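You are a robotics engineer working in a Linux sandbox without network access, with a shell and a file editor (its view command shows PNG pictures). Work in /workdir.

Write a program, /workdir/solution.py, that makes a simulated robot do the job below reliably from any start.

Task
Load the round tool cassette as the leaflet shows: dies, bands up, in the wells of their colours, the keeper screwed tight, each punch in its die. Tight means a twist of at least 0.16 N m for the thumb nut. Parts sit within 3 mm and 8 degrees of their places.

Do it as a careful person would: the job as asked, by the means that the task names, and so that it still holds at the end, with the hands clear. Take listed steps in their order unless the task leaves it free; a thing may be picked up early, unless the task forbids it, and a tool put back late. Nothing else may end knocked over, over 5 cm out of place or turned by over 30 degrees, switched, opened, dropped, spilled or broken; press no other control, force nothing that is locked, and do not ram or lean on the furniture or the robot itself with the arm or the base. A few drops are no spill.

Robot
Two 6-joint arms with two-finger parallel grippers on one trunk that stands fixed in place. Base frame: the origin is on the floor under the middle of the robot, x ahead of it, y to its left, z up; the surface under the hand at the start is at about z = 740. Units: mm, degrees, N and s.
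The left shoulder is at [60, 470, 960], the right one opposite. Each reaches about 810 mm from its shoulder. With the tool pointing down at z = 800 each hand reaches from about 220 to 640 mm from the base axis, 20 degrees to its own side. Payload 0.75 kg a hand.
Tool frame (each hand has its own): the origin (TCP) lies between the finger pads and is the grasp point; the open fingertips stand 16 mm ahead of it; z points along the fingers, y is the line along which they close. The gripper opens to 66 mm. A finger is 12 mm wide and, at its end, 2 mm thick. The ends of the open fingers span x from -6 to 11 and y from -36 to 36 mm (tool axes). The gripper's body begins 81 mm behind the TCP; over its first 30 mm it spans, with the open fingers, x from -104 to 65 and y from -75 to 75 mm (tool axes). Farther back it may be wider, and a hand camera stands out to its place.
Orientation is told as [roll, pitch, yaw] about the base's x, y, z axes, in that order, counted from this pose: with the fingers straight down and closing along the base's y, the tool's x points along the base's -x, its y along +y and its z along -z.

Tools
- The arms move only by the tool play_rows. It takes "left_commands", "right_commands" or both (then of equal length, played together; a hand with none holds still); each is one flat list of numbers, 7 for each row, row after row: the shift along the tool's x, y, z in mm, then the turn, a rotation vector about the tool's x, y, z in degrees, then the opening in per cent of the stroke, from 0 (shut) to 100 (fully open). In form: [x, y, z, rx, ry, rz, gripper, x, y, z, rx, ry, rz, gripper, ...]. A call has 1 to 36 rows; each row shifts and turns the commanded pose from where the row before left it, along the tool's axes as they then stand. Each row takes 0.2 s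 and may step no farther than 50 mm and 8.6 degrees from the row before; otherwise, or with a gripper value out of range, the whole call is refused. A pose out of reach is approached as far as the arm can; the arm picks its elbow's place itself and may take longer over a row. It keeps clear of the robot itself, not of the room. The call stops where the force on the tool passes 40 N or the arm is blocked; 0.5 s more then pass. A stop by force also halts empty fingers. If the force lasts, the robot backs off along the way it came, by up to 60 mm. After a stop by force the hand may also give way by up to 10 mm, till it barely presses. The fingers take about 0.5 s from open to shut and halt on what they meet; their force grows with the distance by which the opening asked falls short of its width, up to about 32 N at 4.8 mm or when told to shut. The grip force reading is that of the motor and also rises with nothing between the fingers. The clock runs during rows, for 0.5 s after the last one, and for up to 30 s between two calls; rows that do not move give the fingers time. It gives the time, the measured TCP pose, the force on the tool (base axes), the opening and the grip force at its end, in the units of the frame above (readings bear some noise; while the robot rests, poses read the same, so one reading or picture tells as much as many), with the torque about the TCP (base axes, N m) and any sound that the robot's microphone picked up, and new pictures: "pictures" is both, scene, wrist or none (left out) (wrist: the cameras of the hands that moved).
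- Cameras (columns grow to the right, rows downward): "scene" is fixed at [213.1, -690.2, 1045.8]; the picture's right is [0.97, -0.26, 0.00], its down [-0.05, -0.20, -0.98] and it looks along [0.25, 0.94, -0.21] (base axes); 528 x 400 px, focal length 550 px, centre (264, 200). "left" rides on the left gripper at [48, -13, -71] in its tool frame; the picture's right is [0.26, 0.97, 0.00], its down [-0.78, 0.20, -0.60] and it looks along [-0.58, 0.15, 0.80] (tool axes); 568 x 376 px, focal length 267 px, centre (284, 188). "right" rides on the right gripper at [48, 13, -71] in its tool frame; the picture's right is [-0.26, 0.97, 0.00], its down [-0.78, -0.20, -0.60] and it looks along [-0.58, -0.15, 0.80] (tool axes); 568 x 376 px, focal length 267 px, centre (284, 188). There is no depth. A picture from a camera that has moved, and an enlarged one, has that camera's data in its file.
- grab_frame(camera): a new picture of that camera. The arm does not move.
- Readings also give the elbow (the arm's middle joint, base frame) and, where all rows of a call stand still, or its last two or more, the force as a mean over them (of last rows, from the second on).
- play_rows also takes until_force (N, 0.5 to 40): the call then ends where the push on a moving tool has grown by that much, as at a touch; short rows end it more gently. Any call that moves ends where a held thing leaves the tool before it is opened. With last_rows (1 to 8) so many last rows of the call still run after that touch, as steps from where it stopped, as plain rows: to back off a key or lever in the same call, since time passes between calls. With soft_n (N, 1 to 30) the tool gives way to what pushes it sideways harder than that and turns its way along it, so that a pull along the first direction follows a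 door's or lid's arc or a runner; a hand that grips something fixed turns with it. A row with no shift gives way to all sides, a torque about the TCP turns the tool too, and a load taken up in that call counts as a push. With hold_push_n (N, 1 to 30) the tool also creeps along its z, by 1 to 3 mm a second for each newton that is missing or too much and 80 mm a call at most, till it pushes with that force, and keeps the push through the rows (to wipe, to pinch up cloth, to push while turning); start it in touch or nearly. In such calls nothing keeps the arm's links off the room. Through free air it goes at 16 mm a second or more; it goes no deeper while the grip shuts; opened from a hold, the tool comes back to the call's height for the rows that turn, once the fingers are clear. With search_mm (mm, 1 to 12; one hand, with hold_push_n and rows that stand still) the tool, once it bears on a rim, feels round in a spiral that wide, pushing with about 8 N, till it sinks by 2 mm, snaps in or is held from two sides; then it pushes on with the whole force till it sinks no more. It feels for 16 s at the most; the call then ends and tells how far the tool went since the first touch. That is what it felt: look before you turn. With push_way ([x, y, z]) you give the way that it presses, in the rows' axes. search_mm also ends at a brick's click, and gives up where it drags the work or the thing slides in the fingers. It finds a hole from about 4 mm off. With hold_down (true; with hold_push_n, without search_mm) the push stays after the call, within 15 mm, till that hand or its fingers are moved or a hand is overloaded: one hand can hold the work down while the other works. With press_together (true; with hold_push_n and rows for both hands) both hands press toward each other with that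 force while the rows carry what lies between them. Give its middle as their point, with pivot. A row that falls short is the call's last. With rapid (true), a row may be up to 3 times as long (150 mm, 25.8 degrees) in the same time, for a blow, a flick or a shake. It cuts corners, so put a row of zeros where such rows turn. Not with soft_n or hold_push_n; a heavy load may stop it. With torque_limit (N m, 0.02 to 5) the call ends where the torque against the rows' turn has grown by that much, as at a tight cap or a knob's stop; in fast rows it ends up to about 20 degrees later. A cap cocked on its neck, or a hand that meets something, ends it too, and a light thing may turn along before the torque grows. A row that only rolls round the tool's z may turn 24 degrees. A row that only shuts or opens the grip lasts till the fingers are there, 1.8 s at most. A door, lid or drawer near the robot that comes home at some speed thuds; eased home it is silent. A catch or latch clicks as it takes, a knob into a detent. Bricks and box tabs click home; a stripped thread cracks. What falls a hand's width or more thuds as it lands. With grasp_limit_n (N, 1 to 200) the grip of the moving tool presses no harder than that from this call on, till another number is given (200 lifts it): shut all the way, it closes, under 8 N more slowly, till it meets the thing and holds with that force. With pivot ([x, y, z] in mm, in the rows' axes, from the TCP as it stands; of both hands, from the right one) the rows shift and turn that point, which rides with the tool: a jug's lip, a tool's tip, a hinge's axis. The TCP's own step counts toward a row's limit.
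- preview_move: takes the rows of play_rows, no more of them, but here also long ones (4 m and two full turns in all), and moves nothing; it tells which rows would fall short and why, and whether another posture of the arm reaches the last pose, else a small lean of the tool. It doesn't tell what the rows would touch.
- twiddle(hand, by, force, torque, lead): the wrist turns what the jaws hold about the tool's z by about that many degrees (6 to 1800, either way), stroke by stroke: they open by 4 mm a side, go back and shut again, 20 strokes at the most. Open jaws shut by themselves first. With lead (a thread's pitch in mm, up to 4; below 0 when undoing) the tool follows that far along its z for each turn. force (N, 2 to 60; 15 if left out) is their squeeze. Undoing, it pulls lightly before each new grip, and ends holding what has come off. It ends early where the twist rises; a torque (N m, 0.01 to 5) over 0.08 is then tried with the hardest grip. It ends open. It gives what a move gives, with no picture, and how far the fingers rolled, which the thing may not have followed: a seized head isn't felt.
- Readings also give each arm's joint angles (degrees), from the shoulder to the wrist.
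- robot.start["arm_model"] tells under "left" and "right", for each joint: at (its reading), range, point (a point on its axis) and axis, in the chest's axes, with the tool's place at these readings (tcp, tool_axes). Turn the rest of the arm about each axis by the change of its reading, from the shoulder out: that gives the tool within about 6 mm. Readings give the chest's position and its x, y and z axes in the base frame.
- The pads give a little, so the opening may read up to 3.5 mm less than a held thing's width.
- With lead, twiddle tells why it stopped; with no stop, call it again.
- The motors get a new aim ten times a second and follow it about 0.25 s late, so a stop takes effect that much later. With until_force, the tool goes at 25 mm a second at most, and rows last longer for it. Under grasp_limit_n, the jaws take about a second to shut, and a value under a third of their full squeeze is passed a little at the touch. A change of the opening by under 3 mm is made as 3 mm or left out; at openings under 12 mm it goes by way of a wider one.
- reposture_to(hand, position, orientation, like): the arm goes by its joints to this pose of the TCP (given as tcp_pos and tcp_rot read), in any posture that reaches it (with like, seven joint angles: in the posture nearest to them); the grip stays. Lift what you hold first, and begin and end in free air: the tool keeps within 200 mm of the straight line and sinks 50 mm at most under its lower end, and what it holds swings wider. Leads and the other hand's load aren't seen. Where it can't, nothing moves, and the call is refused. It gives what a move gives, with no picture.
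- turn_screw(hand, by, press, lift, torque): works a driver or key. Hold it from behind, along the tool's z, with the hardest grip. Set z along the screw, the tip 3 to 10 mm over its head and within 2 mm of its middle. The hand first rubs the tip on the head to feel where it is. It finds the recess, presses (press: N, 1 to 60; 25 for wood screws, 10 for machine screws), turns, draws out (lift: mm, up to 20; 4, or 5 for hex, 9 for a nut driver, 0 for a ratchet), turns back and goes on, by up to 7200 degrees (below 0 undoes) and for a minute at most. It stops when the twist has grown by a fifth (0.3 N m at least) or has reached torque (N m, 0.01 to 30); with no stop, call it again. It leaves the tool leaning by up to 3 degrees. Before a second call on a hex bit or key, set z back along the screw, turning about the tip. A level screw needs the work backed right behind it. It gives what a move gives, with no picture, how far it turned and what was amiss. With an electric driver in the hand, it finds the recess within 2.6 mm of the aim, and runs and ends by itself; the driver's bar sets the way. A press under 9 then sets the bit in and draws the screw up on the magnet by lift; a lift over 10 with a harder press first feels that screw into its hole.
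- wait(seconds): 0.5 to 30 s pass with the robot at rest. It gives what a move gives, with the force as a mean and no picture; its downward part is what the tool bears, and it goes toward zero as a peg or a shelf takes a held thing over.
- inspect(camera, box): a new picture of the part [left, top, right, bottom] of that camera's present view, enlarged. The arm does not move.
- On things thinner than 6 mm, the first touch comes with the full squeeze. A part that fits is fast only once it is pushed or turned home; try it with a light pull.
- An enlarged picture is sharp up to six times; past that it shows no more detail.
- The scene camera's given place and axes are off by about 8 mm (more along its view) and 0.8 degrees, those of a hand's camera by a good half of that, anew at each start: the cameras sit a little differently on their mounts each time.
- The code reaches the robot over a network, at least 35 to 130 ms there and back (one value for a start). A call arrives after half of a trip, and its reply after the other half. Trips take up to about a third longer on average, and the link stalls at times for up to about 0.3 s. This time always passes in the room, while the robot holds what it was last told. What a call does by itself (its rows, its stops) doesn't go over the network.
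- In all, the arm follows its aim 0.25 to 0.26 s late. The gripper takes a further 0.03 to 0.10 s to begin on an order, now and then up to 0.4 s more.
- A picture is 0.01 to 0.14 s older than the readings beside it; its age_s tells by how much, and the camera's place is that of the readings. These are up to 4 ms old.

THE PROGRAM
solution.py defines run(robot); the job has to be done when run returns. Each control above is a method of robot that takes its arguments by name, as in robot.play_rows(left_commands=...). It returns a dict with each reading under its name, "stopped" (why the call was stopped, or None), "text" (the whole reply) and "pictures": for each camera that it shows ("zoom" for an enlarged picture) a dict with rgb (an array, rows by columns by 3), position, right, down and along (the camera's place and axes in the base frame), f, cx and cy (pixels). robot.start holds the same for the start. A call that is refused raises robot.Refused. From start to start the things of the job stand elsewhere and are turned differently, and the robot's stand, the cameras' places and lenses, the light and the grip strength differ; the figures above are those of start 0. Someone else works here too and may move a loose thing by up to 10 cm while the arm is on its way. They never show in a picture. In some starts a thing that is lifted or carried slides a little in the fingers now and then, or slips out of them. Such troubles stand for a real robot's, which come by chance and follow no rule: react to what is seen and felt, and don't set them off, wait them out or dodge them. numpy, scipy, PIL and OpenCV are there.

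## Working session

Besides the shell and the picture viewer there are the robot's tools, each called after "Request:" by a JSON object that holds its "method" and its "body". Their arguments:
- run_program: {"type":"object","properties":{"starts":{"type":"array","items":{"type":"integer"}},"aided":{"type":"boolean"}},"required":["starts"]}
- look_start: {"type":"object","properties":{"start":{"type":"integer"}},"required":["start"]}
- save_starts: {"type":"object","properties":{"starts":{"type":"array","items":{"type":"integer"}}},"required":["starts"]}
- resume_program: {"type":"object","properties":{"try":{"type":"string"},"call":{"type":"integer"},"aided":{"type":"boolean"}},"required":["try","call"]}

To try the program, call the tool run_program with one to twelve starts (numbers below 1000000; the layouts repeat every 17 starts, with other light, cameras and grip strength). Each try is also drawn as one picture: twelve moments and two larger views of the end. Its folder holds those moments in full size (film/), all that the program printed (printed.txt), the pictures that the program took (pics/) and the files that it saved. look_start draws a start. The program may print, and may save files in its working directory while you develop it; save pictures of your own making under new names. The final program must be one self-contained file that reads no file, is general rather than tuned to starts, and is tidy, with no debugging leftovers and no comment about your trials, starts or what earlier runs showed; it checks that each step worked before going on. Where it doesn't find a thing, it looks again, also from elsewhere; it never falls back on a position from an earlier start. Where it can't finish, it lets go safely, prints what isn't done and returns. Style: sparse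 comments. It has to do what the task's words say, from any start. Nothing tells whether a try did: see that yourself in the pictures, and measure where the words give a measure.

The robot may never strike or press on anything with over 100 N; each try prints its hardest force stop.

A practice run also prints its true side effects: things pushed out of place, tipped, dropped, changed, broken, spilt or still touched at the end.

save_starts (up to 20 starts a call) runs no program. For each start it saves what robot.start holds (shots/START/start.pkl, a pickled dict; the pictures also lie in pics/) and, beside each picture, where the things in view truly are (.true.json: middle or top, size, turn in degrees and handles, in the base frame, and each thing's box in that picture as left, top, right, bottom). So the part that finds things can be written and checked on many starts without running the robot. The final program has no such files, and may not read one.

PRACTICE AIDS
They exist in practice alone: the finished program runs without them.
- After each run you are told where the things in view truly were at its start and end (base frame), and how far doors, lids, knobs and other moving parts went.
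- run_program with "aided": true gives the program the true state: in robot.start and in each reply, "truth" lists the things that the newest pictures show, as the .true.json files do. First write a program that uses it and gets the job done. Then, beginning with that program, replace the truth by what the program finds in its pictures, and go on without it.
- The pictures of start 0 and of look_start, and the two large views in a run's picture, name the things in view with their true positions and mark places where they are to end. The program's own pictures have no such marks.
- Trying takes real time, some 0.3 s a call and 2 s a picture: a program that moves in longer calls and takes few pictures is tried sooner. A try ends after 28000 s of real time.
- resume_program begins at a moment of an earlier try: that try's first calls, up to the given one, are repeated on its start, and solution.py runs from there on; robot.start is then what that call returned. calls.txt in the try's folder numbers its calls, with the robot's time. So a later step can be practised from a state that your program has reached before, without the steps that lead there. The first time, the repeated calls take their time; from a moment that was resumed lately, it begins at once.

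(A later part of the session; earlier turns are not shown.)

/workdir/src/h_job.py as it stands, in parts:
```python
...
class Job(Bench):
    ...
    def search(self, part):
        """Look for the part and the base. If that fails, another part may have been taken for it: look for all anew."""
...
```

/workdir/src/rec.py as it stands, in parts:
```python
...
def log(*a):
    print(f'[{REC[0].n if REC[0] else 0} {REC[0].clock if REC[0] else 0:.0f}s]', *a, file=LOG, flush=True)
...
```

```bash
cd /workdir && cat src/g_plan.py src/rec.py; cat exp2.py; cat lg.py
```

```text
# ---------------------------------------------------------------- choosing grips

# a grip is told by its slant against the part's axis and its yaw about that axis
SLANTS, YAWS = np.arange(-180, 180, 5), np.arange(-180, 180, 10)
GRIP_AXES = np.array([[hand_axes(yaw, slant) for yaw in YAWS] for slant in SLANTS])
# ways to take a part: the opening to spare, how much higher to grip, how far the fingers may graze, the penalty
TAKES = [(22, 0.0, 0.0, 0.0), (11, 0.0, 0.0, 1.0), (11, 3.5, 0.0, 4.0), (8, 3.5, 4.0, 30.0)]
UPRIGHT_REACH = 578.0


class Planner:
    """Finds the hand and grip that bring a part to its seat, by way of the table if need be."""

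    def __init__(self, bench):
        self.bench, self.known, self.missed = bench, {}, []

    def strain(self, arm, poses, gap, blocks, rise):
        """How awkward it is to come down to each pose; infinite where it can't be done."""
        flat = poses.reshape(-1, 4, 4)
        cost = np.full(len(flat), np.inf)
        ok = (flat[:, 2, 2] < -0.45) & (flat[:, 2, 0] < 0.8) & (np.abs(flat[:, 2, 1]) < 0.3)
        ok[ok] = arm.reaches(flat[ok]) & arm.reaches(above(flat[ok], rise))
        if ok.any():
            T, skin = flat[ok], hand_skin(gap)
            lever = np.linalg.norm((skin - PAD)[:, ::2], axis=1) + 5
            way = np.array([T, shifted(T, 18 * EZ), above(T, 25), above(T, rise)])
            room = (clearance(way, skin, blocks, self.bench.wall) / lever).min(axis=(0, 2))
            q, lean = arm.joints(T), np.degrees(np.arcsin(np.clip(-T[:, 2, 0], -1, 1)))
            terms = [lean / 28, np.minimum(lean, 0) / 25, T[:, 2, 1] / 0.1, np.maximum(0.2 - room, 0) / 0.09,
                     np.maximum(48 - q[:, 2], 0) / 14, np.maximum(34 - q[:, 2], 0) / 4,
                     q[:, 3] / 55, np.maximum(32 - q[:, 4], 0) / 10, q[:, 5] / 130]
            cost[ok] = np.where(room > 0.05, np.square(terms).sum(0), np.inf)
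        return cost.reshape(poses.shape[:-2])

    def grips(self, part, T, height):
        """The tool's pose for each grip on the part at T, taken at this height along its axis."""
        poses = np.zeros(GRIP_AXES.shape[:2] + (4, 4))
        poses[..., :3, :3], poses[..., 3, 3] = GRIP_AXES, 1
        poses[..., :3, 3] = height * EZ - GRIP_AXES @ part.pad
        return T @ poses

    def seating(self, arm, part, height):
        """The strain of seating the part, for each grip."""
        bench = self.bench
        T = shifted(bench.base.T @ bench.seat(part, 0.0), part.drop * EZ)
        cost = 1.5 * self.strain(arm, self.grips(part, T, height), part.width + 9, bench.blocks(part), 60)
        if part is bench.nut:
            cost[SLANTS != 0] = np.inf
        if part.period:
            cost = np.maximum(cost, np.maximum(np.roll(cost, 1, 1), np.roll(cost, -1, 1)) - 1)
        cost = np.min([np.roll(cost, k, 1) for k in range(0, 36, int(part.period or 10) // 10)], axis=0)
        return cost.max(1, keepdims=True) if part.kind == 'punch' else cost

    def spots(self, part):
        """Free places on the table, clear of its edge: first one that suits both hands, then some that suit one."""
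        x, y = np.meshgrid(np.arange(TABLE_EDGE + 60, 481, 15.0), np.arange(-300, 301, 15.0))
        points = np.c_[x.ravel(), y.ravel(), np.full(x.size, TABLE + 200)]
        blocks = [block[:6] + (2 * TABLE,) for block in self.bench.blocks(part)]
        free = np.minimum(clearance(np.eye(4), points, blocks, 1e4), points[:, 0] - TABLE_EDGE + 15) - part.radius
        far = np.array([np.linalg.norm(points[:, :2] - arm.chain.shoulder[:2], axis=1) for arm in self.bench.arms])
        spots = []
        for weights in ((1, 1), (1, 0.15), (1, 0), (0, 1)):
            cost = weights @ np.maximum(far - 530, 0) / 40 + np.maximum(85 - free, 0) / 15
            cost += np.linalg.norm(points[:, :2] - (340, 30), axis=1) / 400
            for spot in spots:
                cost[np.linalg.norm(points[:, :2] - spot, axis=1) < 50] = np.inf
            spots.append(points[np.where(free > 22, cost, np.inf).argmin(), :2])
        return spots

    def places(self, part):
        """All poses in which the part could be set down, the upright ones first."""
        spots = self.spots(part)
        ways = [(spot, 0, 0) for spot in spots]
        ways += [(spot - part.height / 2 * heading(yaw)[:2], 90, yaw) for spot in spots for yaw in range(-180, 180, 30)]
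        return [pose(rot(EZ * yaw), (*spot, TABLE)) @ part.rest(pitch) for spot, pitch, yaw in ways]

    def anyhow(self, arm):
        """Poses just over the table for the held part as it hangs from an upright hand."""
        poses = []
        for spot in self.spots(arm.load):
            tool = pose(hand_axes(bearing(spot - arm.chain.shoulder[:2]), 0), (*spot, TABLE))
            skin = np.vstack([hand_skin(arm.gap), apply(arm.grasp, arm.load.skin())])
            poses.append(shifted(tool @ arm.grasp, skin[:, 2].max() * EZ))
        return poses

    def resting(self, arm, part, n, height):
        """The least strain of each slant with the part in its n-th place on the table."""
        key = 'resting', arm.side, n, height
            grips = self.grips(part, self.known['places'][n], height)
            self.known[key] = self.strain(arm, grips, part.width + 16, self.bench.blocks(part), 60).min(1, keepdims=True)

    def onward(self, arm, part, height, hops):
        """For each grip: the least strain still to come, and the number of the place to rest the part in, if any."""
        key = 'onward', arm.side, height, hops
            best = self.seating(arm, part, height) + 0 * YAWS
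            choice = np.full(best.shape, -1)
            for n, T in enumerate(self.known['places'] if hops else ()):
                again = part.grip_height(T)
                after = min((self.resting(other, part, n, again) + self.onward(other, part, again, hops - 1)[0]).min()
                            for other in self.bench.arms)
                total = self.resting(arm, part, n, height) + part.relay_cost + after
                best, choice = np.minimum(best, total), np.where(total < best, n, choice)
            self.known[key] = best, choice

    def by_ends(self, arm, part, T):
        """The least strain in taking a part that lies on its side by its ends, and the tool's pose for it."""
        axes = [hand_axes(bearing(T[:3, 2]) + side, lean) for side in (90, -90) for lean in range(0, 61, 5)]
        grips = np.array([pose(R, apply(T, part.height / 2 * EZ) - R @ part.pad) for R in axes])
        cost = self.strain(arm, grips, arm.STROKE, self.bench.blocks(part), 60)
        return cost.min(), grips[cost.argmin()]

    def pick(self, part):
        """The hand, its pose and opening for taking the part, and where to rest it (None: straight to its seat)."""
        place, options = self.bench.where(part), []
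        places, upright = self.places(part), len(self.spots(part))
        places = places[:upright + 12 * bool(pitch_of(place))]
        self.known = {'places': places}
        blocks = self.bench.blocks(part) if part.state == 'askew' else self.bench.blocks()
        for spare, higher, leeway, penalty in TAKES:
            if any(option[0] < penalty for option in options):
                break
            height = part.grip_height(place) + higher * round(place[2, 2])
            grips = self.grips(part, place, height)
            lower = [block[:5] + (block[5] - leeway, block[6] - leeway) for block in blocks]
            for arm in self.bench.arms:
                rest, choice = self.onward(arm, part, height, 2)
                total = self.strain(arm, shifted(grips, leeway / 2 * EZ), part.width + spare, lower, 60) + rest + penalty
                for T in (T for other, T in self.missed if other is arm):
                    total += 15 * np.exp(-np.square((grips - T) / (0.6, 0.6, 0.6, 30)).sum((-2, -1)))
                best = np.unravel_index(total.argmin(), total.shape)
                options.append((total[best], arm, grips[best], part.width + spare, choice[best]))
        for arm in self.bench.arms if part.state == 'loose' and part.pitch == 90 else ():
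            cost, T = self.by_ends(arm, part, place)
            options.append((cost + 60, arm, T, arm.STROKE, upright))
        total, arm, T, opening, choice = min(options, key=lambda option: option[0])
        if not np.isfinite(total):
            raise Blocked(f'no hand can bring the {part.name} to its place')
        log('plan', part.name, arm.side, 'cost', round(total, 1), 'lean', round(math.degrees(math.asin(-T[2, 0]))), 'yaw', round(bearing(np.cross(T[:3, 1], EZ))), 'open', opening, 'rest', None if choice < 0 else (places[choice][:3, 3], pitch_of(places[choice])))
        return arm, T, opening, None if choice < 0 else places[choice]

    def hold(self, part, slant):
        """The hand and its pose for a grip, up to this slant, on a part that stays where it sits."""
        grips = self.grips(part, self.bench.base.T @ self.bench.seat(part), part.hold)[np.abs(SLANTS) <= slant]
        costs = [self.strain(arm, grips, part.width + 12, self.bench.blocks(), 60) for arm in self.bench.arms]
        if not np.isfinite(np.min(costs)):
            raise Blocked(f'no hand can hold the {part.name} where it sits')
        side, *best = np.unravel_index(np.argmin(costs), np.shape(costs))
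        return self.bench.arms[side], grips[tuple(best)]

    def berth(self):
        """How to shift the base so that a hand can stand upright over it; None if it may stay."""
        bench = self.bench
        at = bench.base.T[:3, 3]
        far = lambda p: min(norm((p - arm.chain.shoulder)[:2]) for arm in bench.arms)
        if far(at) < UPRIGHT_REACH:
            return None
        blocks = [b[:6] + (2 * TABLE,) for b in bench.blocks(bench.base, *bench.dies.values(), bench.keeper)]
        gaps = lambda d: clearance(np.eye(4), at + 99 * EZ + np.linspace(0, 1, 9)[:, None] * d, blocks, 1e4) - bench.base.radius
        shifts = [length * heading(a) for length in range(20, 131, 5) for a in range(0, 360, 10)]
        shifts = [d for d in shifts if far(at + d) < UPRIGHT_REACH - 8 and gaps(d).min() > min(gaps(d)[0] - 0.5, 6)]
        if not shifts:
            raise Blocked('there is no room to bring the base nearer')
        return min(shifts, key=lambda d: norm(d) + 0.8 * far(at + d))

    def afterwards(self, part, rest):
        """For each turn of the part at this resting place, the least strain in taking it on to its seat."""
        height = part.grip_height(rest)
        grips, blocks = self.grips(part, rest, height), self.bench.blocks(part)
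        costs = [(self.strain(arm, grips, part.width + 22, blocks, 60), self.seating(arm, part, height)) for arm in self.bench.arms]
        return np.array([min(20, *((np.roll(take, -k, 1) + seat).min() for take, seat in costs)) for k in range(len(YAWS))])

    def put(self, arm, places, more=0.0, limit=np.inf):
        """Of these poses for the held part, the number of the one that strains least; None if none will do."""
        cost = self.strain(arm, np.array(places) @ inv(arm.grasp), arm.span + 9, self.bench.blocks(), 45) + more
        log('put', round(cost.min(), 1), limit)
        return int(cost.argmin()) if cost.min() < limit else None


import pickle, time
np.set_printoptions(precision=2, suppress=True, linewidth=200)
LOG = open('log.txt', 'w'); DUMPS = [0]; REC = [None]
def log(*a):
    print(f'[{REC[0].n if REC[0] else 0} {REC[0].clock if REC[0] else 0:.0f}s]', *a, file=LOG, flush=True)
def dump(view, shape, C):
    im = np.clip(view.rgb, 0, 255).astype(np.uint8)[..., ::-1].copy()
    X = shape.outline(inv(C)[:3, 3])[0]; Y = apply(C, X)
    for u, o in zip(view.pixel(Y), view.open_to(Y)):
        if np.abs(u).max() < 3000: cv2.circle(im, (int((u[0] - .5) * 16), int((u[1] - .5) * 16)), 16, (0, 255, 0) if o else (255, 0, 255), -1, cv2.LINE_AA, 4)
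    DUMPS[0] += 1; cv2.imwrite(f'fit_{REC[0].n:03d}_{DUMPS[0]:03d}.jpg', im)
class Recorder:
    def __init__(s, robot):
        s._r = robot; s.start = robot.start; s.Refused = robot.Refused; s.f = open('log.pkl', 'wb'); s.n = 0; REC[0] = s; s.truth = {}; s.clock = 0
        s.put('start', {}, robot.start)
    def put(s, name, kw, r):
        r = dict(r); s.clock = r.get('clock', s.clock)
        for t in r.get('truth') or (): s.truth[t['name']] = t
        if r.get('pictures'):
            r['pictures'] = {k: dict(v, rgb=cv2.imencode('.png', np.ascontiguousarray(v['rgb']))[1]) for k, v in r['pictures'].items()}
        pickle.dump((name, kw, r), s.f); s.f.flush()
    def __getattr__(s, name):
        def call(**kw):
            r = getattr(s._r, name)(**kw); s.n += 1; s.put(name, kw, r); return r
        return call
def truth_name(p, T):
    for n in T:
        if (p.kind in n.split()[-1:] or (p.kind == 'keeper' and 'keeper' in n)) and (not p.colour or p.colour in n): return n
def from_truth(b, robot):
    for p in b.parts:
        n = truth_name(p, robot.truth)
        if n and robot.truth[n]['tilt'] < 10: p.put(robot.truth[n]['centre'], robot.truth[n]['yaw'], 0, 3.0, 3.0)


def save_state(b):
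    d = dict(belief=b.belief.__dict__, start={k: v for k, v in b.robot.start.items() if k != 'truth'}, truth=b.robot.truth, n=b.robot.n,
             arms=[{k: (v.name if k == 'load' and v else v) for k, v in a.__dict__.items() if k not in ('robot', 'belief', 'chain', 'reply')} for a in b.arms],
             tight=b.tight, twists=b.twists, wall=b.wall, parts=[{k: v for k, v in p.__dict__.items() if k not in ('belief', 'shape')} for p in b.parts])
    pickle.dump(d, open(f'state_{b.robot.n:03d}.pkl', 'wb')); log('state saved')
def load_state(robot, path):
    d = pickle.load(open(path, 'rb')); now = robot.start; robot.start = d['start']; robot.n = d['n']; robot.truth = d['truth']
    b = Job(robot); b.tight, b.wall = d.get('tight', False), d.get('wall', 570); b.belief.__dict__.update(d['belief']); b.twists = d.get('twists', [])
    for p, s in zip(b.parts, d['parts']): p.__dict__.update({k: s[k] for k in ('pitch', 'turn', 'state', 'last', 'askew')})
    for a, s in zip(b.arms, d['arms']):
        a.__dict__.update(s); a.load = next((p for p in b.parts if p.name == s['load']), None)
    return b
def tell(b, *parts):
    for p in parts:
        t = b.robot.truth.get(truth_name(p, b.robot.truth)); T = b.where(p) if p.state not in ('lost', 'held') else np.eye(4)
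        log('TRUTH', p.name, *([t['centre'], t['yaw'], t['tilt']] if t else []), '| believed', p.state, p.pitch, apply(T, p.height / 2 * EZ), round(bearing(T[:3, 2 if p.pitch == 90 else 0])))
def text(r):
    return ' | '.join(l for l in r['text'].split('\n') if not any(k in l for k in ('chest', 'elbow', 'joint angles', 'joints allow')))




def run(robot):
    job = load_state(Recorder(robot), '/workdir/runs/033_start203/state_308.pkl')
    job.load()
    job.finish()
import sys,glob,re
pat=sys.argv[2] if len(sys.argv)>2 else 'TROUBLE|plan|check|tighten|tow|flats|lowered'
for d in sorted(glob.glob(f'/workdir/runs/{sys.argv[1]}*'),key=lambda d:int(d.split('start')[1])):
    print('==',d.split('/')[-1])
    for l in open(d+'/log.txt'):
        n=int(re.match(r'\[(\d+)',l)[1]) if l.startswith('[') else 0
        if len(sys.argv)>4 and not int(sys.argv[3])<=n<=int(sys.argv[4]): continue
        if re.search(pat,l) and 'state saved' not in l: print(re.sub(r' +',' ',l.rstrip()).replace('[ ','[')[:170])
```

```bash
cd /workdir && cat src/e_world.py src/g_find.py
```

```text
# ---------------------------------------------------------------- the table

TABLE, TABLE_EDGE, LEAFLET, TRUNK_FRONT, TRUNK_TOP = 740.0, 255.0, 570.0, 165.0, 890.0
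PAD = np.array([3.0, 0.0, 10.0])


def pitch_of(T):
    return round(math.degrees(math.acos(np.clip(T[2, 2], -1, 1))) / 90) * 90


class Part:
    """A thing that is lost, loose on the table, held, seated in the base, or askew: at rest in any other way.

    Its frame stands on its foot, with z along its axis."""

    # radius, height, height and width of the grip, height of its foot in the cassette, of its mouth
    SIZES = {'base': (60.0, 58.0, 52.0, 8.0, 0.0, 0.0), 'die': (17.0, 26.0, 17.5, 34.0, 6.0, 18.0),
             'keeper': (49.0, 17.0, 13.0, 26.0, 32.0, 46.0), 'nut': (15.0, 16.0, 9.0, 30.0, 49.0, 58.0),
             'punch': (9.0, 62.0, 48.0, 18.0, 16.0, 32.0), 'stand': (78.0, 24.0, 0.0, 0.0, 0.0, 0.0)}

    def __init__(self, belief, kind, shape, colour=None):
        self.belief, self.kind, self.shape, self.colour = belief, kind, shape, colour
        self.name = f'{colour} {kind}' if colour else kind
        self.radius, self.height, self.hold, self.width, self.seat_z, self.mouth_z = self.SIZES[kind]
        self.period = {'base': 360.0, 'keeper': 120.0, 'stand': 360.0}.get(kind, 60.0 if colour == 'yellow' else 0.0)
        self.size = math.hypot(self.radius, self.height / 2)
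        self.pad = PAD - (2.5 * EX if kind == 'nut' else 0)
        self.relay_cost = 6.0 if kind == 'punch' else 2.5
        # how far it may be left to sink into its seat by itself
        self.drop = 4.5 if kind == 'die' else 0.0
        self.state, self.last, self.doubted = 'lost', None, False
        self.pitch, self.turn, self.askew = 0, 0.0, None

    def grip_height(self, T):
        return self.hold if pitch_of(T) == 0 else self.height / 2

    def rest(self, pitch):
        """How the part lies on the table: upright (0), on its side (90) or on its head (180)."""
        lift = {0: 0.0, 90: self.radius, 180: self.height}[abs(pitch)]
        return pose(rot(EY * pitch), lift * EZ)

    def model(self, place):
        return pose(rot(EZ * place[3]), place[:3]) @ self.rest(self.pitch)

    @property
    def T(self):
        return self.askew if self.state == 'askew' else self.model(self.belief[self.name])

    @property
    def middle(self):
        return apply(self.T, self.height / 2 * EZ)

    def put(self, at, yaw, pitch, sigma, turn_sigma=60.0):
        self.pitch, self.state = pitch, 'loose'
        self.belief.reset(self.name, [at[0], at[1], TABLE, yaw], [sigma, sigma, 1.0, turn_sigma])

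    def lose(self, near):
        self.state, self.last = 'lost', near

    def blocks(self, T=None):
        """Rounded boxes that cover it: x, y, yaw, half length, half width, radius, top."""
        T = self.T if T is None else T
        if self.kind == 'stand':
            return [(T[0, 3], T[1, 3], bearing(T[:3, 0]), 73.0, 28.0, 2.0, T[2, 3] + self.height)]
        if abs(T[2, 2]) < 0.5:
            x, y, z = apply(T, self.height / 2 * EZ)
            return [(x, y, bearing(T[:3, 2]), self.height / 2, self.radius, 0.0, z + self.radius)]
        ends = [(r, apply(T, [(x, y, low - 0.8), (x, y, high + 0.8)])) for x, y, r, low, high, _ in self.shape.solids]
        return [(*end[0, :2], 0.0, 0.0, 0.0, r, end[:, 2].max()) for r, end in ends]

    def skin(self):
        return np.array([r * heading(a) + z * EZ for _, _, r, low, high, _ in self.shape.solids
                         for z in (low, high) for a in np.arange(0, 360, 360 // int(4 + r / 2))])


def hand_skin(gap):
    """Points all over the underside of the hand, in the tool frame."""
    points = []
    for corners in finger_corners(gap):
        corners = np.concatenate([corners, (corners[:, :2] + corners[:, 2:]) / 2], axis=1)
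        for low, high, n in zip(corners, corners[1:], (4, 2, 2, 1)):
            points += [low + (high - low) * k / n for k in range(n)]
    for back, front, side, z in ((-25, 22, 77, -78), (35, 62, 27, -69), (35, 65, 27, -92), (-106, -40, 27, -93),
                                 (-108, -106, 27, -148)):
        x, y = np.meshgrid(np.linspace(back, front, 2 + (front - back) // 25), np.linspace(-side, side, side // 7 + 1))
        points.append(np.c_[x.ravel(), y.ravel(), np.full(x.size, z)])
    return np.vstack(points)


def clearance(poses, points, blocks, wall):
    """For each pose and point, the distance to the table, the leaning leaflet, the trunk and the blocks."""
    X = (points @ np.swapaxes(poses[..., :3, :3], -1, -2) + poses[..., None, :3, 3]).astype(np.float32)
    x, y, z = X[..., 0], X[..., 1], X[..., 2]
    gap = np.minimum(z - TABLE, 0.9 * (wall + 0.45 * (z - TABLE) - x))
    gap = np.minimum(gap, np.maximum(x - TRUNK_FRONT, z - TRUNK_TOP))
    low, high = X.reshape(-1, 3).min(0) - 30, X.reshape(-1, 3).max(0) + 30
    for bx, by, yaw, length, width, radius, top in blocks:
        span = length + width + radius
        if top < low[2] or bx + span < low[0] or bx - span > high[0] or by + span < low[1] or by - span > high[1]:
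            continue
        c, s = np.float32(heading(yaw)[:2])
        dx, dy = x - np.float32(bx), y - np.float32(by)
        along, across = np.abs(c * dx + s * dy) - np.float32(length), np.abs(c * dy - s * dx) - np.float32(width)
        aside = np.hypot(np.maximum(along, 0), np.maximum(across, 0)) - np.float32(radius + 2.5)
        gap = np.minimum(gap, np.maximum(aside, z - np.float32(top)))
    return gap


def above(T, height):
    """A pose higher up, and so far back that a leaning hand still sees where it is going."""
    y = T[..., :3, 1]
    ahead = unit(np.cross(y, EZ))
    lean = np.arcsin(np.clip(-T[..., 2, 0], -1, 1))
    return shifted(T, height * (np.cross(ahead, y) - ahead * np.tan(np.maximum(lean - 0.25, 0))[..., None]))


# ---------------------------------------------------------------- finding the parts

class Finder:
    """Looks over the table for the parts whose places are not known."""

    # a part's coloured patch: its height, how far off its middle may lie, its least and greatest size
    PATCHES = {'die': (19, 22, 8, 900), 'punch': (52, 14, 8, 600), 'nut': (13, 12, 60, 1400), 'stand': (18, 45, 1500, 2e4)}

    def __init__(self, bench):
        self.bench = bench

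    def lost(self):
        return [part for part in self.bench.parts if part.state == 'lost']

    def ways(self, part):
        """The ways in which the part may lie: (yaw, pitch)."""
        if part.kind in ('base', 'stand', 'keeper'):
            return [(yaw, 0) for yaw in range(0, int(part.period), 10)]
        return [(0, 0), (0, 180)] + [(yaw, 90) for yaw in range(0, 360, 12)]

    def cues(self, view, part):
        """Pixels at which the part may show, the point of the part that they would be, and how nearly."""
        if part.kind == 'keeper' or (part.kind == 'base' and self.bench.keeper.state == 'seated'):
            x, y = np.meshgrid(np.arange(200, 700, 50.0), np.arange(-400, 480, 50.0))
            points = np.c_[x.ravel(), y.ravel(), np.full(x.size, TABLE)]
            if part.kind == 'base':
                points = points[np.linalg.norm((points - part.last)[:, :2], axis=1) < 140]
            uv = view.project(points)
            return [(pixel, np.zeros(3), 30) for pixel in uv[view.inside(uv, -10)]]
        if part.kind == 'base':
            return [(pixel, WELL_RING * heading(angle) + BASE_TOP * EZ, 24)
                    for colour, angle in WELLS.items() for pixel in view.patches(colour, 60, 2500)]
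        height, reach, *sizes = self.PATCHES[part.kind]
        pixels = view.patches(part.colour or {'nut': 'brass', 'stand': 'wood'}[part.kind], *sizes)
        clear = self.bench.sight(view, part).open_to(apply(inv(view.T), view.on_level(pixels, TABLE + 12)))
        return [(pixel, height * EZ, reach) for pixel in pixels[clear]]

    def free(self, view, part, at):
        """Whether the part could stand at this place, and near enough to be made out."""
        blocks = [block[:6] + (2 * TABLE,) for p in self.bench.parts if p.state == 'loose' and p is not part
                  for block in p.blocks()]
        return (170 < at[0] < 720 and -450 < at[1] < 520 and norm((at - view.T[:3, 3])[:2]) < 340
                and clearance(np.eye(4), at[None] * (1, 1, 0) + TABLE * EZ, blocks, 1e4)[0] > -1
                and self.credible(view, part, at))

    def credible(self, view, part, at):
        """False for a drawing on the leaflet, and for a place where the part could not be taken."""
        if part.doubted and norm((at - part.last)[:2]) < 35:
            return False
        base = self.bench.base
        over_base = base.state != 'lost' and norm((at - base.middle)[:2]) < base.radius + 10
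        return at[0] < LEAFLET + 10 or over_base or view.on_mat(at, min(part.radius, 50))

    def distinct(self, view, part, C, share):
        """Whether this share of a small part is in view, and its colour shows where it should."""
        if part.radius > 40:
            return True
        edges = Edges(view, part.shape, C, 5)
        if len(edges.X) < share * len(part.shape.outline(inv(C)[:3, 3])[0]):
            return False
        within = edges.uv + 0.9 * view.f / C[2, 3] * edges.normal
        shows = has_colour(view.colours(within), part.colour or 'brass')[edges.tinted]
        log('distinct', part.name, shows.sum(), len(shows))
        return shows.sum() > 0.18 * len(shows) + 2

    def guesses(self, view, part, cue, shape, ways):
        """How well the part matches at the cue in each way: (score, place, yaw, pitch), the best first."""
        (pixel, point, reach), found = cue, []
        for yaw, pitch in ways:
            T = pose(rot(EZ * yaw), TABLE * EZ) @ part.rest(pitch)
            level = apply(T, point)
            T = shifted(T, view.on_level(pixel, level[2]) - level)
            if self.free(view, part, apply(T, point * EZ)):
                C, score = slide(view, shape, inv(view.T) @ T, reach)
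                middle = apply(T, point)
                at = T[:3, 3] + view.on_level(view.pixel(apply(C, point)), middle[2]) - middle
                found.append((score, at, yaw, pitch))
        return sorted(found, key=lambda guess: -guess[0])

    def confirm(self, arm, part, point, reach, at):
        """Take a close picture of a likely place and fit the part in each way that it may lie."""
        bench = self.bench
        view = arm.look(at, part.radius + part.height * (0.9 if part.kind == 'punch' else 0.4) + 10 + norm(point[:2]))
        guesses = self.guesses(view, part, (view.project(at), point, reach), bench.shape_of(part), self.ways(part))
        tried = [g for pitch in (0, 90, 180) for g in [g for g in guesses if g[3] == pitch][:2] if g[0] > 0.6 * guesses[0][0]]
        fits = []
        for _, place, yaw, pitch in tried:
            part.put(place, yaw, pitch, 20.0, 10.0 if pitch == 90 or not part.colour else 60.0)
            fit = bench.match(view, part, 5.0)
            usual = pitch == 0 or (pitch == 90 and part.kind == 'punch')
            fits.append((fit[2] - 0.1 * (not usual), fit, bench.belief[part.name], pitch))
        if fits:
            score, fit, place, pitch = max(fits, key=lambda fit: fit[0])
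            log('confirm', part.name, [(round(float(f[1][2]), 2), f[3]) for f in fits], place)
            part.put(place, place[3], pitch, 20.0, 15.0)
            if score > 0.5 and self.distinct(view, part, fit[0], 0.72) and bench.accept(view, part, *fit):
                return
            dump(view, bench.shape_of(part), fit[0])
        part.state = 'lost'

    def rummage(self, arm, part, at):
        """Fit a part that has fallen and may lean or lie on something, in any way at all, near this point."""
        bench = self.bench
        view = bench.sight(arm.look(at, part.radius + part.height + 12), part)
        if part is bench.keeper:
            shape, point, step, steepest = keeper_shape(holes=False), 10 * EZ, 12, 40
        else:
            shape, point, step, steepest = part.shape, self.PATCHES[part.kind][0] * EZ, 13 if part.kind == 'punch' else 20, 181
        tilts = [tilt * heading(a) for tilt in range(0, steepest, step)
                 for a in np.linspace(0, 360, 1 + int(360 * math.sin(math.radians(tilt)) / step), endpoint=False)]
        starts = [pose(rot(tilt), view.on_level(view.project(at), TABLE + level) - rot(tilt) @ point)
                  for tilt in tilts for level in (25, 60)]
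        ranked = sorted((slide(view, shape, inv(view.T) @ T, 24) for T in starts), key=lambda fit: -fit[1])
        freedom, fits = np.diag(np.square([8, 8, 8, 10, 10, 5])), []
        for C, _ in ranked[:12]:
            C = refine(view, shape, C, C, freedom, 2.5)[0]
            C = spin(view, part.shape, C, part.period) if part.period else C
            fits.append(refine(view, part.shape, C, C, freedom, 1.0))
        C, _, score = max(fits, key=lambda fit: fit[2])
        lowest = apply(view.T @ C, part.skin())[:, 2].min() - TABLE
        rests = clearance(view.T @ C, part.skin(), bench.blocks(), 1e4).min() < 7
        log('rummage', part.name, round(score, 2), untwist(view.T @ C), round(lowest, 1), rests)
        dump(view, part.shape, C)
        if (score > 0.52 and lowest > -4 and rests and self.distinct(view, part, C, 0.3)
                and self.credible(view, part, apply(view.T @ C, part.height / 2 * EZ))):
            bench.judge(part, view.T @ C)

    def fallen(self, view, part, likely):
        """Points at which a part may show that has gone from its last place."""
        bench = self.bench
        if part.last is None or part not in bench.loading or bench.base.state == 'lost':
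            return []
        if part is bench.keeper:
            pixels = [view.project(bench.base.T[:3, 3] + 45 * EZ), view.project(np.r_[part.last[:2], TABLE + 30]), *likely]
        else:
            known = [p for p in bench.parts if p.state == 'loose' and p is not bench.base]
            pixels = [pixel for pixel in view.patches(part.colour or 'brass', 25, 2500)
                      if all(norm(view.on_level(pixel, p.middle[2]) - p.middle) > p.size for p in known)]
        points = [view.on_level(pixel, TABLE + 40) for pixel in pixels if view.inside(pixel, 25)]
        near = [at for at in points if norm((at - view.T[:3, 3])[:2]) < 240 and norm((at - part.last)[:2]) < 200
                and at[0] < bench.wall + 40]
        return sorted(near, key=lambda at: norm(at - part.last))[:3]

    def scan(self, view, thorough):
        bench, arm = self.bench, view.arm
        for part in self.lost():
            view = arm.own(view)
            shape, ways = bench.shape_of(part), self.ways(part)
            if part is bench.keeper:
                shape, ways = keeper_shape(holes=False), ways[:1]
            ranked = [(*best[0], cue) for cue in self.cues(view, part)
                      for best in [self.guesses(view, part, cue, shape, ways)] if best]
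            likely = []
            for score, place, yaw, pitch, (_, point, reach) in sorted(ranked, key=lambda guess: -guess[0]):
                at = place + rot(EZ * yaw) @ part.rest(pitch)[:3, :3] @ point
                if score > 0.36 and all(norm(place - other[0]) > 20 for other in likely):
                    likely.append((place, point, reach, view.project(at), at[2]))
            for _, point, reach, pixel, level in likely[:3]:
                if part.state == 'lost':
                    self.confirm(arm, part, point, reach, view.on_level(pixel, level))
            for at in self.fallen(arm.own(view), part, [entry[3] for entry in likely[:3]]):
                if thorough and part.state == 'lost':
                    self.rummage(arm, part, at)

    def viewpoints(self):
        """A hand, poses for it of which the first that it reaches will do, and whether to look for askew parts too."""
        left, right = self.bench.arms
        lasts = [part.last for part in self.lost() if part.last is not None]
        for thorough, last in itertools.product((False, True), lasts):
            arm = min(self.bench.arms, key=lambda a: norm(a.chain.shoulder - last) + 150 * (a.load is not None))
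            outward = bearing(last - arm.chain.shoulder)
            for turn, aside in ((0, 0), (45, 40), (-45, 40), (0, -90)):
                at = np.r_[last[:2], TABLE + 20] + aside * heading(outward + 2 * turn)
                axes = [hand_axes(outward + turn * k, lean) for lean in range(0, 41, 10) for k in (1, 0.4)]
                yield arm, [pose(R, at - R @ (-25, 0, 165)) for R in axes], thorough
        for shift in (0, 110, -110):
            rows = [(250 + abs(shift) / 3, 0), (380 - abs(shift) / 3, 5), (470, 15 + abs(shift) / 10)]
            for arm, y, order in ((left, 220 + shift, rows), (right, -130 - shift, rows[::-1])):
                for x, lean in order:
                    yield arm, [pose(hand_axes(0, lean + more), (x, y, TABLE + 210)) for more in (0, 10, 20, 30)], True

    def survey(self, wanted):
        """Look from one place after another, first where lost parts were last, till the wanted ones are found."""
        for arm, poses, thorough in self.viewpoints():
            if all(part.state != 'lost' for part in wanted):
                return
            T = next((T for T in poses if arm.reaches(T)), None)
            if T is not None:
                arm.opening = arm.opening if arm.load else arm.STROKE
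                self.bench.travel(arm, T)
                self.scan(arm.look(), thorough)
```

```bash
cd /workdir && python3 lg.py 040_start332 'TROUBLE|plan|held|lowered|hover|TRUTH nut|judge|check|put|fit nut|stroke' 150 400 | head -120
```

```text
== 040_start332
[151 203s] hover [0.89 -0.33 -0.63] [-0.05 -0.09 0.05]
[152 205s] lowered 6.0 [1.03 -1.31 11.84] [-2.0, -1.3, 9.3]
[153 209s] lowered 6.0 [1.83 -0.71 11.88] [-11.4, -20.0, 5.5]
[154 213s] lowered 6.0 [0.13 -1.49 6.51] [-4.1, -7.4, 2.1]
[155 215s] lowered -5.0 [1.28 -1.24 1.61] [-2.6, -7.1, 10.2]
[159 219s] check keeper 0.75 [0.36 0.02 -0.75 -0.04 0. -0.09]
[159 219s] judge keeper [0.36 0.02 -0.75 -0.04 0. -0.09] True
[159 219s] plan nut right cost 0.1 lean 0 yaw 64 open 52.0 rest None
[161 224s] fit nut 0 0.81 miss [2.75 -1.14 0.45 0.31 -0.27 -0.24] surprise 3.0
[163 226s] fit nut 0 0.79 miss [-0.08 -0.38 -0.26 -0.58 -0.45 -1.07] surprise 2.6
[169 233s] held nut 0.8 [-0.59 -1.55 0.48 -0.39 -0.47 0.06] gap 29.2
[169 233s] TRUTH nut [511.0, -346.0, 793.0] 149.0 0 | believed held 0 [0. 0. 8.] 0
[169 233s] put 0.0 5.5
[172 237s] held nut 0.8 [-0.02 0.04 0.04 0.23 -0.06 0.09] gap 29.2
[172 237s] put 0.0 5.5
[175 239s] held nut 0.81 [-0.01 -0.02 -0.01 -0.1 0.06 0.09] gap 29.2
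[176 241s] hover [-0.69 -0.95 1.04] [-0.17 -0.05 0.12]
[178 244s] hover [-0.8 -0.16 -1.32] [0.08 0.13 0.1 ]
[179 245s] lowered 2.0 [1.33 1.98 7.79] [4.9, 5.2, 11.1]
[181 247s] held nut 0.81 [-1.04 -1.9 0.49 0.57 -0.31 0.1 ] gap 29.2
[181 247s] put 0.0 5.5
[184 249s] held nut 0.82 [-0.01 0.03 0.01 0.1 0.04 0.12] gap 29.2
[184 249s] put 0.0 5.5
[187 251s] held nut 0.82 [0.04 -0.03 -0.02 -0.14 -0.11 0.13] gap 29.2
[188 253s] hover [-1.8 0.09 -1.85] [0.04 0.16 0.01]
[190 256s] hover [1.18 -1.31 -0.32] [-0.17 -0.17 0.13]
[192 258s] hover [-0.97 -0.51 -1.51] [-0.06 0.35 0.03]
[194 260s] hover [-0.52 -0.7 -0.11] [-0.11 -0.1 0.42]
[195 262s] lowered 2.0 [1.3 1.6 8.05] [5.0, 6.5, 13.9]
[196 268s] stroke False 159 True 0.06 [3.17 8.87 -5.92] 29.2
[197 272s] TROUBLE the nut has slid off the stud
[200 276s] held nut 0.77 [-2.45 -4.67 3.04 -4.74 1.85 0.05] gap 28.9
[200 276s] TRUTH nut [358.0, -27.0, 870.0] -72.0 3 | believed held 0 [0. 0. 8.] 0
[200 276s] put 0.1 5.5
[200 276s] put inf inf
[200 276s] put inf inf
[200 276s] put inf inf
[200 276s] put 0.1 inf
[200 276s] put 0.1 inf
[202 283s] held nut 0.81 [-0.03 0.09 0.11 0.22 0.11 0.21] gap 28.9
[208 291s] fit nut 0 0.82 miss [0.44 -1.65 0.43 0.07 0.05 0.06] surprise 0.4
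[208 291s] TRUTH nut [375.0, -194.0, 748.0] 111.0 0 | believed loose 0 [375.14 -192.47 747.89] -20
[208 291s] plan nut right cost 0.0 lean 0 yaw 40 open 52.0 rest None
[210 294s] fit nut 0 0.84 miss [-0. 0.33 0.37 0.21 0.19 -0.08] surprise 1.3
[212 296s] fit nut 0 0.74 miss [-0.1 0.3 -0.35 0.23 0.45 -0.09] surprise 1.9
[216 301s] held nut 0.78 [-0.52 -0.81 0.28 0.34 0.1 -0. ] gap 28.9
[216 301s] TRUTH nut [375.0, -193.0, 793.0] 111.0 0 | believed held 0 [0. 0. 8.] 0
[216 301s] put 0.0 7.5
[220 304s] held nut 0.83 [0.14 -0.07 -0.17 -0.35 -0.3 -0.03] gap 28.9
[220 304s] put 0.0 7.5
[223 307s] held nut 0.83 [0.09 -0.02 -0.04 -0.02 -0.17 0. ] gap 28.9
[223 307s] put 0.0 7.5
[226 309s] held nut 0.83 [0.02 -0.02 -0.02 -0.05 -0.06 -0.03] gap 28.9
[227 311s] hover [-1.07 -0.13 -1.22] [-0.49 0.16 0.2 ]
[229 314s] hover [-0.85 -0.99 -1.36] [-0.09 0.25 -0.14]
[231 316s] hover [-0.87 -0.59 -2.08] [0.03 0.04 0.14]
[233 319s] hover [0.11 -0.7 -1.18] [-0.04 0.09 0.26]
[234 320s] lowered 2.0 [0.72 1.54 8.18] [5.8, 9.1, 13.4]
[235 326s] stroke False 160 True 0.02 [8.39 -1.5 -1.16] 28.9
[236 330s] TROUBLE the nut has slid off the stud
[239 334s] held nut 0.78 [-0.06 0.05 2.38 -1.63 1.48 0.12] gap 28.9
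[239 334s] TRUTH nut [367.0, -19.0, 874.0] -69.0 2 | believed held 0 [0. 0. 8.] 0
[239 334s] put 0.0 7.5
[242 340s] held nut 0.82 [0.02 -0.02 0.05 -0.01 -0.13 0. ] gap 28.9
[242 340s] put 0.0 7.5
[245 342s] held nut 0.82 [-0.02 -0.01 0.01 -0.03 -0.04 0.02] gap 28.9
[246 344s] hover [0.26 1.07 0. ] [0.48 -0.09 0.15]
[248 347s] hover [-1.17 -1.49 -3.37] [-0.69 0.31 0.3 ]
[250 349s] hover [-0.38 -1.26 -2.32] [-0.17 0.2 0.07]
[252 352s] hover [-0.45 -0.83 -0.62] [-0.01 0.1 -0.13]
[253 353s] lowered 2.0 [1.5 2.27 8.03] [5.1, 8.9, 11.8]
[255 355s] held nut 0.8 [-0.45 -0.8 0.47 -4.94 2.48 0. ] gap 28.9
[255 355s] put 0.1 7.5
[258 357s] held nut 0.8 [0.01 0.09 -0.02 0.24 -0. -0. ] gap 28.9
[258 357s] put 0.1 7.5
[261 359s] held nut 0.79 [-0.02 -0.08 0.04 -0.13 0. 0. ] gap 28.9
[262 361s] hover [-1.93 0.29 -0.86] [-0.21 0.09 0.18]
[264 364s] hover [0.05 -0.72 -1.56] [-0.29 0.14 -0.01]
[265 365s] lowered 2.0 [1.27 2.61 8.45] [2.3, 4.3, 11.9]
[267 367s] held nut 0.8 [-0.22 -0.36 0.1 -2.88 1.63 0.07] gap 28.9
[267 367s] put 0.2 7.5
[270 369s] held nut 0.79 [-0.05 -0.06 0.05 0.01 0.03 0.05] gap 28.9
[270 369s] put 0.2 7.5
[273 371s] held nut 0.79 [-0.02 0.01 0.01 0.01 0.04 -0. ] gap 28.9
[274 373s] hover [-0.91 0.32 -0.76] [-0.07 0.04 0.18]
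[276 375s] hover [0.13 0.04 -0.16] [0.09 -0.06 -0.13]
[277 377s] lowered 2.0 [1.34 2.09 8.07] [3.2, 4.3, 10.6]
[278 383s] stroke False 160 True 0.15 [9.72 -3.83 -1.71] 28.9
[279 386s] TROUBLE the nut has slid off the stud
[282 391s] held nut 0.8 [0.31 -0.59 2.51 -7.68 -0.74 0.11] gap 28.5
[282 391s] TRUTH nut [368.0, -26.0, 868.0] -64.0 27 | believed held 0 [0. 0. 8.] 0
[282 391s] put 1.1 7.5
[285 397s] held nut 0.78 [-0.01 0.14 -0.06 0.02 -0.15 0.02] gap 28.9
[285 397s] put 1.1 7.5
[288 399s] held nut 0.77 [0.04 0.02 -0.03 -0. -0.07 0.02] gap 28.9
[289 401s] hover [0.52 1.4 2.23] [0.61 -0.35 0.22]
[291 404s] hover [-0.9 0.18 -0.25] [-0.24 -0.06 0.05]
[293 406s] hover [0.33 -0.15 0.31] [0.25 -0.14 0. ]
[294 408s] lowered 2.0 [0.97 2.63 8.1 ] [-1.6, -0.4, 10.2]
[296 409s] held nut 0.76 [-0.07 -0.14 0.03 -0.9 0.6 0.11] gap 28.9
[296 409s] put 1.1 7.5
[299 411s] held nut 0.78 [-0.06 -0.02 0.02 0. 0.1 0.03] gap 28.9
[299 411s] put 1.1 7.5
[302 413s] held nut 0.78 [-0. -0.04 0.04 -0.03 -0.03 0.02] gap 28.9
[303 415s] hover [0.11 0.34 -0.31] [-0.1 0.04 -0.07]
[304 417s] lowered 2.0 [0.98 1.21 8.22] [-2.9, -5.5, 10.3]
[305 422s] stroke False 160 True 0.12 [9.2 -0.27 -0.73] 28.9
[306 426s] TROUBLE the nut has slid off the stud
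[309 430s] held nut 0.79 [0.98 -0.21 3.61 5.43 -6.19 -0.61] gap 27.7
[309 430s] TRUTH nut [372.0, -27.0, 873.0] -67.0 31 | believed held 0 [0. 0. 8.] 0
[309 430s] put 2.0 7.5
[312 436s] held nut 0.8 [0.1 -0.02 -0.13 -0.02 -0.28 -0.01] gap 27.7
[312 436s] put 2.2 7.5
[315 438s] held nut 0.8 [0.01 -0.01 0.03 -0.05 -0.01 0.01] gap 27.7
[316 440s] hover [-0.27 0. 0.9 ] [-0.16 0.01 0.04]
[317 442s] lowered 2.0 [0.57 0.27 8.97] [-2.2, -6.2, 12.3]
[321 446s] held nut 0.32 [-14.24 0.31 -7.26 0.1 4.68 0.84] gap 44.5
[321 446s] TROUBLE the nut is not seen on the stud
[325 453s] TRUTH nut [383.0, 30.0, 785.0] -162.0 180 | believed lost 0 [0. 0. 8.] 0Exception ignored on flushing sys.stdout:
BrokenPipeError: [Errno 32] Broken pipe
```

```bash
cd /workdir && cat t55.py; python3 t55.py 2>&1 | tail -70
```

```text
import glob,pickle,re,numpy as np
np.set_printoptions(precision=1,suppress=True)
for run in sorted(glob.glob('runs/03[89]*')+glob.glob('runs/040*')):
    L=open(run+'/log.txt').read().split('\n'); out=[]
    for s in sorted(glob.glob(run+'/state_*.pkl'))[:45]:
        d=pickle.load(open(s,'rb'))
        for a in d['arms']:
            if a['load']=='nut':
                n=d['n']; nxt=[l for l in L if re.match(r'\[(\d+)',l) and int(re.match(r'\[(\d+)',l)[1])>n and ('stroke' in l or 'down' in l)]
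                m=re.search(r'\[([-\d. ]+)\] \S+$',nxt[0]) if nxt and 'stroke' in nxt[0] else None
                out.append(f"{a['side'][0]}{a['grasp'][:3,3]}->{np.array(m[1].split(),float) if m else 'down'}")
    print(run[5:],*out[:5])
038_start10 l[ 0.8  0.3 19.2]->[-0.9 -0.2 -2.6]
038_start1000 l[-2.4  0.5 18.3]->[-1.3  3.1 -2.4]
038_start1011 l[ 0.8  0.5 18.6]->[-2.4  0.7 -5.3]
038_start104 l[ 0.4  0.3 18.9]->[-1.  -0.3 -2.7]
038_start208 l[ 0.6  0.1 18.1]->[-1.1  0.2 -1.2]
038_start300 l[ 0.3  0.2 17.8]->[-0.3 -0.7 -0.9]
038_start302 l[-0.3  0.3 18.1]->[-1.1  0.4 -1.7]
038_start304 l[-0.6  0.3 19.6]->[-0.7 -1.4 -1.4]
038_start306 l[ 0.7  0.5 19.1]->[-0.  -1.2 -0.8]
038_start311
038_start315 r[ 0.4 -0.4 17.9]->[-0.5 -0.3 -1.4]
038_start321
039_start1000 l[-0.8  0.3 16.5]->[-1.3  3.2 -4.2]
039_start311 l[ 0.7  0.2 18.4]->[-0.4  0.3 -2.4]
039_start321
039_start322 l[-0.1  0.1 18. ]->[-0.5 -0.2 -0.9]
039_start323 l[ 0.3  0.3 18.7]->[-0.4 -0.4 -0.9]
039_start324 l[ 1.  -1.2 17.8]->[ 2.7  0.  -1.8]
039_start325 l[-0.6  0.1 19. ]->[ 0.8 -0.9 -0.9]
039_start326 l[-0.1 -0.1 17. ]->[ 0.3 -0.3 -1.8]
039_start327 l[ 0.6  0.3 19.8]->[-1.1  0.1 -1.4]
039_start328 l[ 1.   0.4 19. ]->[-0.3 -0.4 -0.9]
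039_start329 l[ 0.6  0.4 19.5]->[-0.5  0.1 -1.1]
039_start330 l[ 1.4  0.3 19.7]->[-1.1  0.2 -2.5]
040_start321 r[ 0.9 -0.2 18.6]->[-1.6 -7.1 -0.8] r[ 0.6 -0.4 17. ]->[-1.4  0.1 -2.2]
040_start322 l[ 0.5  0.3 19.5]->[-0.  -0.6 -1. ]
040_start331 l[ 1.4  0.4 19.7]->[-0.8 -0.5 -1. ]
040_start332 r[ 3.  -0.2 19.1]->[ 3.2  8.9 -5.9] r[10.5 -0.2 15.6]->down r[ 1.6  0.  17.4]->[ 8.4 -1.5 -1.2] r[ 1.5 -0.1 15.3]->[ 9.7 -3.8 -1.7] r[ 2.8 -0.6 11.9]->[ 9.2 -0.3 -0.7]
040_start333 l[ 2.1  0.2 20. ]->[ 0.7 -1.2 -1.7]
040_start334 l[ 0.7  0.2 18.2]->[-0.9 -0.9 -0.6]
040_start335 l[-0.2  0.2 18.4]->[-0.6 -0.3 -1.8]
040_start336 l[ 1.4  0.2 17.6]->[ 3.5 -0.6 -4.7]
040_start337 l[-1.5  0.  17.4]->[ 0.4 -1.1 -0.7]
040_start338 r[ 0.4 -0.1 19.5]->[-0.6 -0.5 -1.9]
040_start339 l[ 0.4  0.3 19.7]->[-0.7  0.5 -0.8]
040_start340 l[ 0.   0.3 18.4]->[-0.4 -0.6 -1.5]
```

```bash
cd /workdir && cat > t56.py <<'E'
import glob,re,sys,numpy as np
np.set_printoptions(precision=1,suppress=True)
vec=lambda s:np.array(re.search(r'\[([-\d. e]+)\]',s[s.index('s]')+2:])[1].split(),float)
rows=[]
for run in sorted(sum((glob.glob(f'runs/{p}*') for p in sys.argv[1:]),[])):
    try: L=open(run+'/log.txt').read().split('\n')
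    except: continue
    for i,l in enumerate(L):
        if 'lowered 2.0' in l and i+1<len(L) and 'stroke' in L[i+1]:
            h=[x for x in L[:i] if 'hover' in x][-1]
            s=vec(L[i+1]); o=vec(l)
            rg=[x for x in L[i+1:i+30] if 'regrip' in x or 'TROUBLE' in x][0]
            r=re.findall(r'\[([-\d. e]+)\]',rg[rg.index('s]')+2:])
            rows.append((np.hypot(*o[:2]),run[5:],vec(h),o,s,np.array(r[1].split(),float)[:3] if 'regrip' in rg else rg[-25:]))
for r in sorted(rows,key=lambda r:-r[0])[:int(45)]: print('%.1f'%r[0],*r[1:])
print(len(rows), np.percentile([r[0] for r in rows],[25,50,75,90]))
E
python3 t56.py 03 04
```

```text
2.5 040_start332 [ 0.1  0.  -0.2] [1.3 2.1 8.1] [ 9.7 -3.8 -1.7] nut has slid off the stud
2.1 040_start332 [-0.5 -0.7 -0.1] [1.3 1.6 8.1] [ 3.2  8.9 -5.9] nut has slid off the stud
1.7 040_start332 [ 0.1 -0.7 -1.2] [0.7 1.5 8.2] [ 8.4 -1.5 -1.2] nut has slid off the stud
1.6 040_start332 [ 0.1  0.3 -0.3] [1.  1.2 8.2] [ 9.2 -0.3 -0.7] nut has slid off the stud
1.4 039_start1000 [-0.   0.4 -1.7] [-1.1 -0.9  7. ] [-1.3  3.2 -4.2] [ 0.2 -1.1  7.4]
1.4 038_start1011 [-0.1  0.2  1.4] [ 1.1 -0.8  6.2] [-2.4  0.7 -5.3] [-0.3  0.4  7.2]
1.4 038_start1000 [-0.1  0.8  0. ] [-0.7 -1.2  7.2] [-1.3  3.1 -2.4] [ 0.4 -0.3  7.2]
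1.3 032_start133 [-0.1 -0.2 -1.4] [-0.2 -1.3  8.1] [-0.2  1.3 -0.9] [-0.4 -0.5  7.4]
1.2 033_start208 [-0.7  0.1 -1.1] [ 1.1 -0.4  7. ] [-2.   0.4 -3.9] [ 0.1 -0.4  6.8]
1.1 040_start321 [ 0.6 -0.4 -0.5] [0.9 0.6 8.2] [-1.6 -7.1 -0.8] nut has slid off the stud
1.1 040_start334 [-1.1  0.8 -3.1] [1.1 0.2 7. ] [-0.9 -0.9 -0.6] [0.3 0.1 7.2]
1.0 040_start332 [ 0.6 -0.2 -0.2] [0.1 1.  2.1] [-0.1  0.5 -4.9] [ 0.9  2.2 -5.3]
1.0 032_start122 [ 1.7 -0.3  1.4] [ 0.9 -0.4  7.1] [-1.  -0.1 -0.5] [ 1.1 -0.5  7.1]
0.9 039_start327 [-0.1  0.3 -0.7] [ 0.9 -0.3  6.6] [-1.1  0.1 -1.4] [ 0.4 -0.1  7.1]
0.9 032_start124 [ 0.7  0.1 -1.9] [-0.8  0.5  7.4] [ 1.  -1.4 -0.6] [-0.2 -0.1  6.9]
0.9 032_start110 [ 0.   0.2 -1. ] [ 0.5 -0.8  7.5] [-0.7 -0.5 -0.9] [ 0.2 -0.4  7.1]
0.9 038_start208 [ 0.3  0.5 -0.2] [ 0.7 -0.5  7. ] [-1.1  0.2 -1.2] [-0.2 -0.6  7.2]
0.9 040_start331 [ 0.3  0.4 -1.1] [ 0.7 -0.4  7.6] [-0.8 -0.5 -1. ] [-0.1 -0.3  7. ]
0.8 038_start304 [-0.1 -0.  -0.8] [0.8 0.4 7.7] [-0.7 -1.4 -1.4] [0.2 0.7 7.3]
0.8 039_start328 [-0.4  0.5 -2.5] [ 0.6 -0.6  7.9] [-0.3 -0.4 -0.9] [-0.2 -0.5  7.4]
0.8 038_start302 [-0.8  0.1 -0.7] [ 0.4 -0.7  6.9] [-1.1  0.4 -1.7] [ 0.1 -0.1  7.1]
0.8 039_start330 [-0.2  0.1 -0.3] [ 0.8 -0.2  7.2] [-1.1  0.2 -2.5] [ 0.5 -0.5  7.2]
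0.8 033_start201 [ 0.5 -0.   0.6] [-0.2 -0.8  7.2] [-0.7  0.6 -1.3] [-0.2  0.4  6.9]
0.8 032_start109 [-0.6 -0.3  1. ] [ 0.7 -0.4  7.6] [-1.9 -0.5 -2.3] [-0.7 -0.3  7.1]
0.8 040_start339 [-0.3  0.6  0.2] [ 0.5 -0.6  7.1] [-0.7  0.5 -0.8] [-0.2  0.1  7.4]
0.8 033_start203 [ 0.   1.2 -1. ] [ 0.7 -0.2  7.5] [-1.2  0.1 -1.2] [-0.2  0.4  6.9]
0.7 039_start311 [-0.1 -0.4  2.4] [ 0.7 -0.3  8. ] [-0.4  0.3 -2.4] [ 0.2 -0.1  7.3]
0.7 038_start306 [ 0.   0.4 -1.1] [0.7 0.2 7.2] [-0.  -1.2 -0.8] [ 0.4 -0.2  7.4]
0.7 040_start335 [ 0.1 -0.4  0.4] [-0.   0.7  7.4] [-0.6 -0.3 -1.8] [-0.2  0.1  6.8]
0.7 038_start315 [-0.   0.3 -0.1] [0.5 0.5 7.2] [-0.5 -0.3 -1.4] [-0.5 -0.3  6.6]
0.6 038_start300 [-0.2  0.5 -1. ] [0.6 0.2 7.7] [-0.3 -0.7 -0.9] [0.2 0.2 7.3]
0.6 032_start111 [ 0.2  0.5 -1.4] [-0.2 -0.6  7.7] [-0.4  1.1 -1. ] [-0.  -0.9  7.1]
0.6 040_start333 [ 0.3  0.5 -0.1] [ 0.5 -0.2  7.4] [ 0.7 -1.2 -1.7] [ 0.8 -0.3  7.3]
0.6 038_start104 [0.6 0.1 0.6] [ 0.6 -0.1  7.3] [-1.  -0.3 -2.7] [-0.3  0.   6.9]
0.5 032_start113 [ 0.3  0.8 -1.1] [0.5 0.2 7.4] [-0.4 -1.  -0.9] [ 0.1 -0.1  7.2]
0.5 033_start205 [-0.   0.2  0.6] [ 0.4 -0.3  7.5] [-2.1  1.6 -2.4] [-0.6  0.9  6.8]
0.5 033_start200 [-0.   0.5 -0.6] [-0.  -0.5  7.2] [-0.8  0.3 -1.1] [-0.5 -0.2  6.8]
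0.4 033_start207 [ 0.1 -0.2 -0.8] [-0.4  0.1  7.1] [ 0.9  0.5 -1.4] [-0.  -0.2  7. ]
0.4 032_start116 [-0.2 -0.5 -2. ] [-0.1 -0.4  7.3] [-0.6  1.1 -0.9] [0.  0.3 6.8]
0.4 032_start132 [-0.4 -0.  -1.6] [0.4 0.  6.8] [-0.4 -0.5 -0.8] [-0.3 -0.4  6.6]
0.4 039_start326 [-0.4  0.5 -0.5] [-0.3 -0.2  7.4] [ 0.3 -0.3 -1.8] [-0.5 -0.1  7.2]
0.4 032_start112 [ 0.3 -0.2  0.5] [0.  0.4 7.1] [-1.7  0.8 -2.6] [-1.1  1.   7.1]
0.4 032_start115 [ 0.4  0.3 -1.2] [0.4 0.  7.1] [ 0.2  0.  -2. ] [ 0.2 -0.3  6.9]
0.4 040_start321 [ 0.4 -0.2 -0.8] [-0.  -0.4  7.3] [-1.4  0.1 -2.2] [-0.7  1.3  6.7]
0.3 033_start210 [ 0.5  0.2 -0.4] [-0.2 -0.3  7.5] [-1.8  0.7 -2.5] [-0.6  0.1  7.1]
62 [0.3 0.6 0.9 1.4]
```

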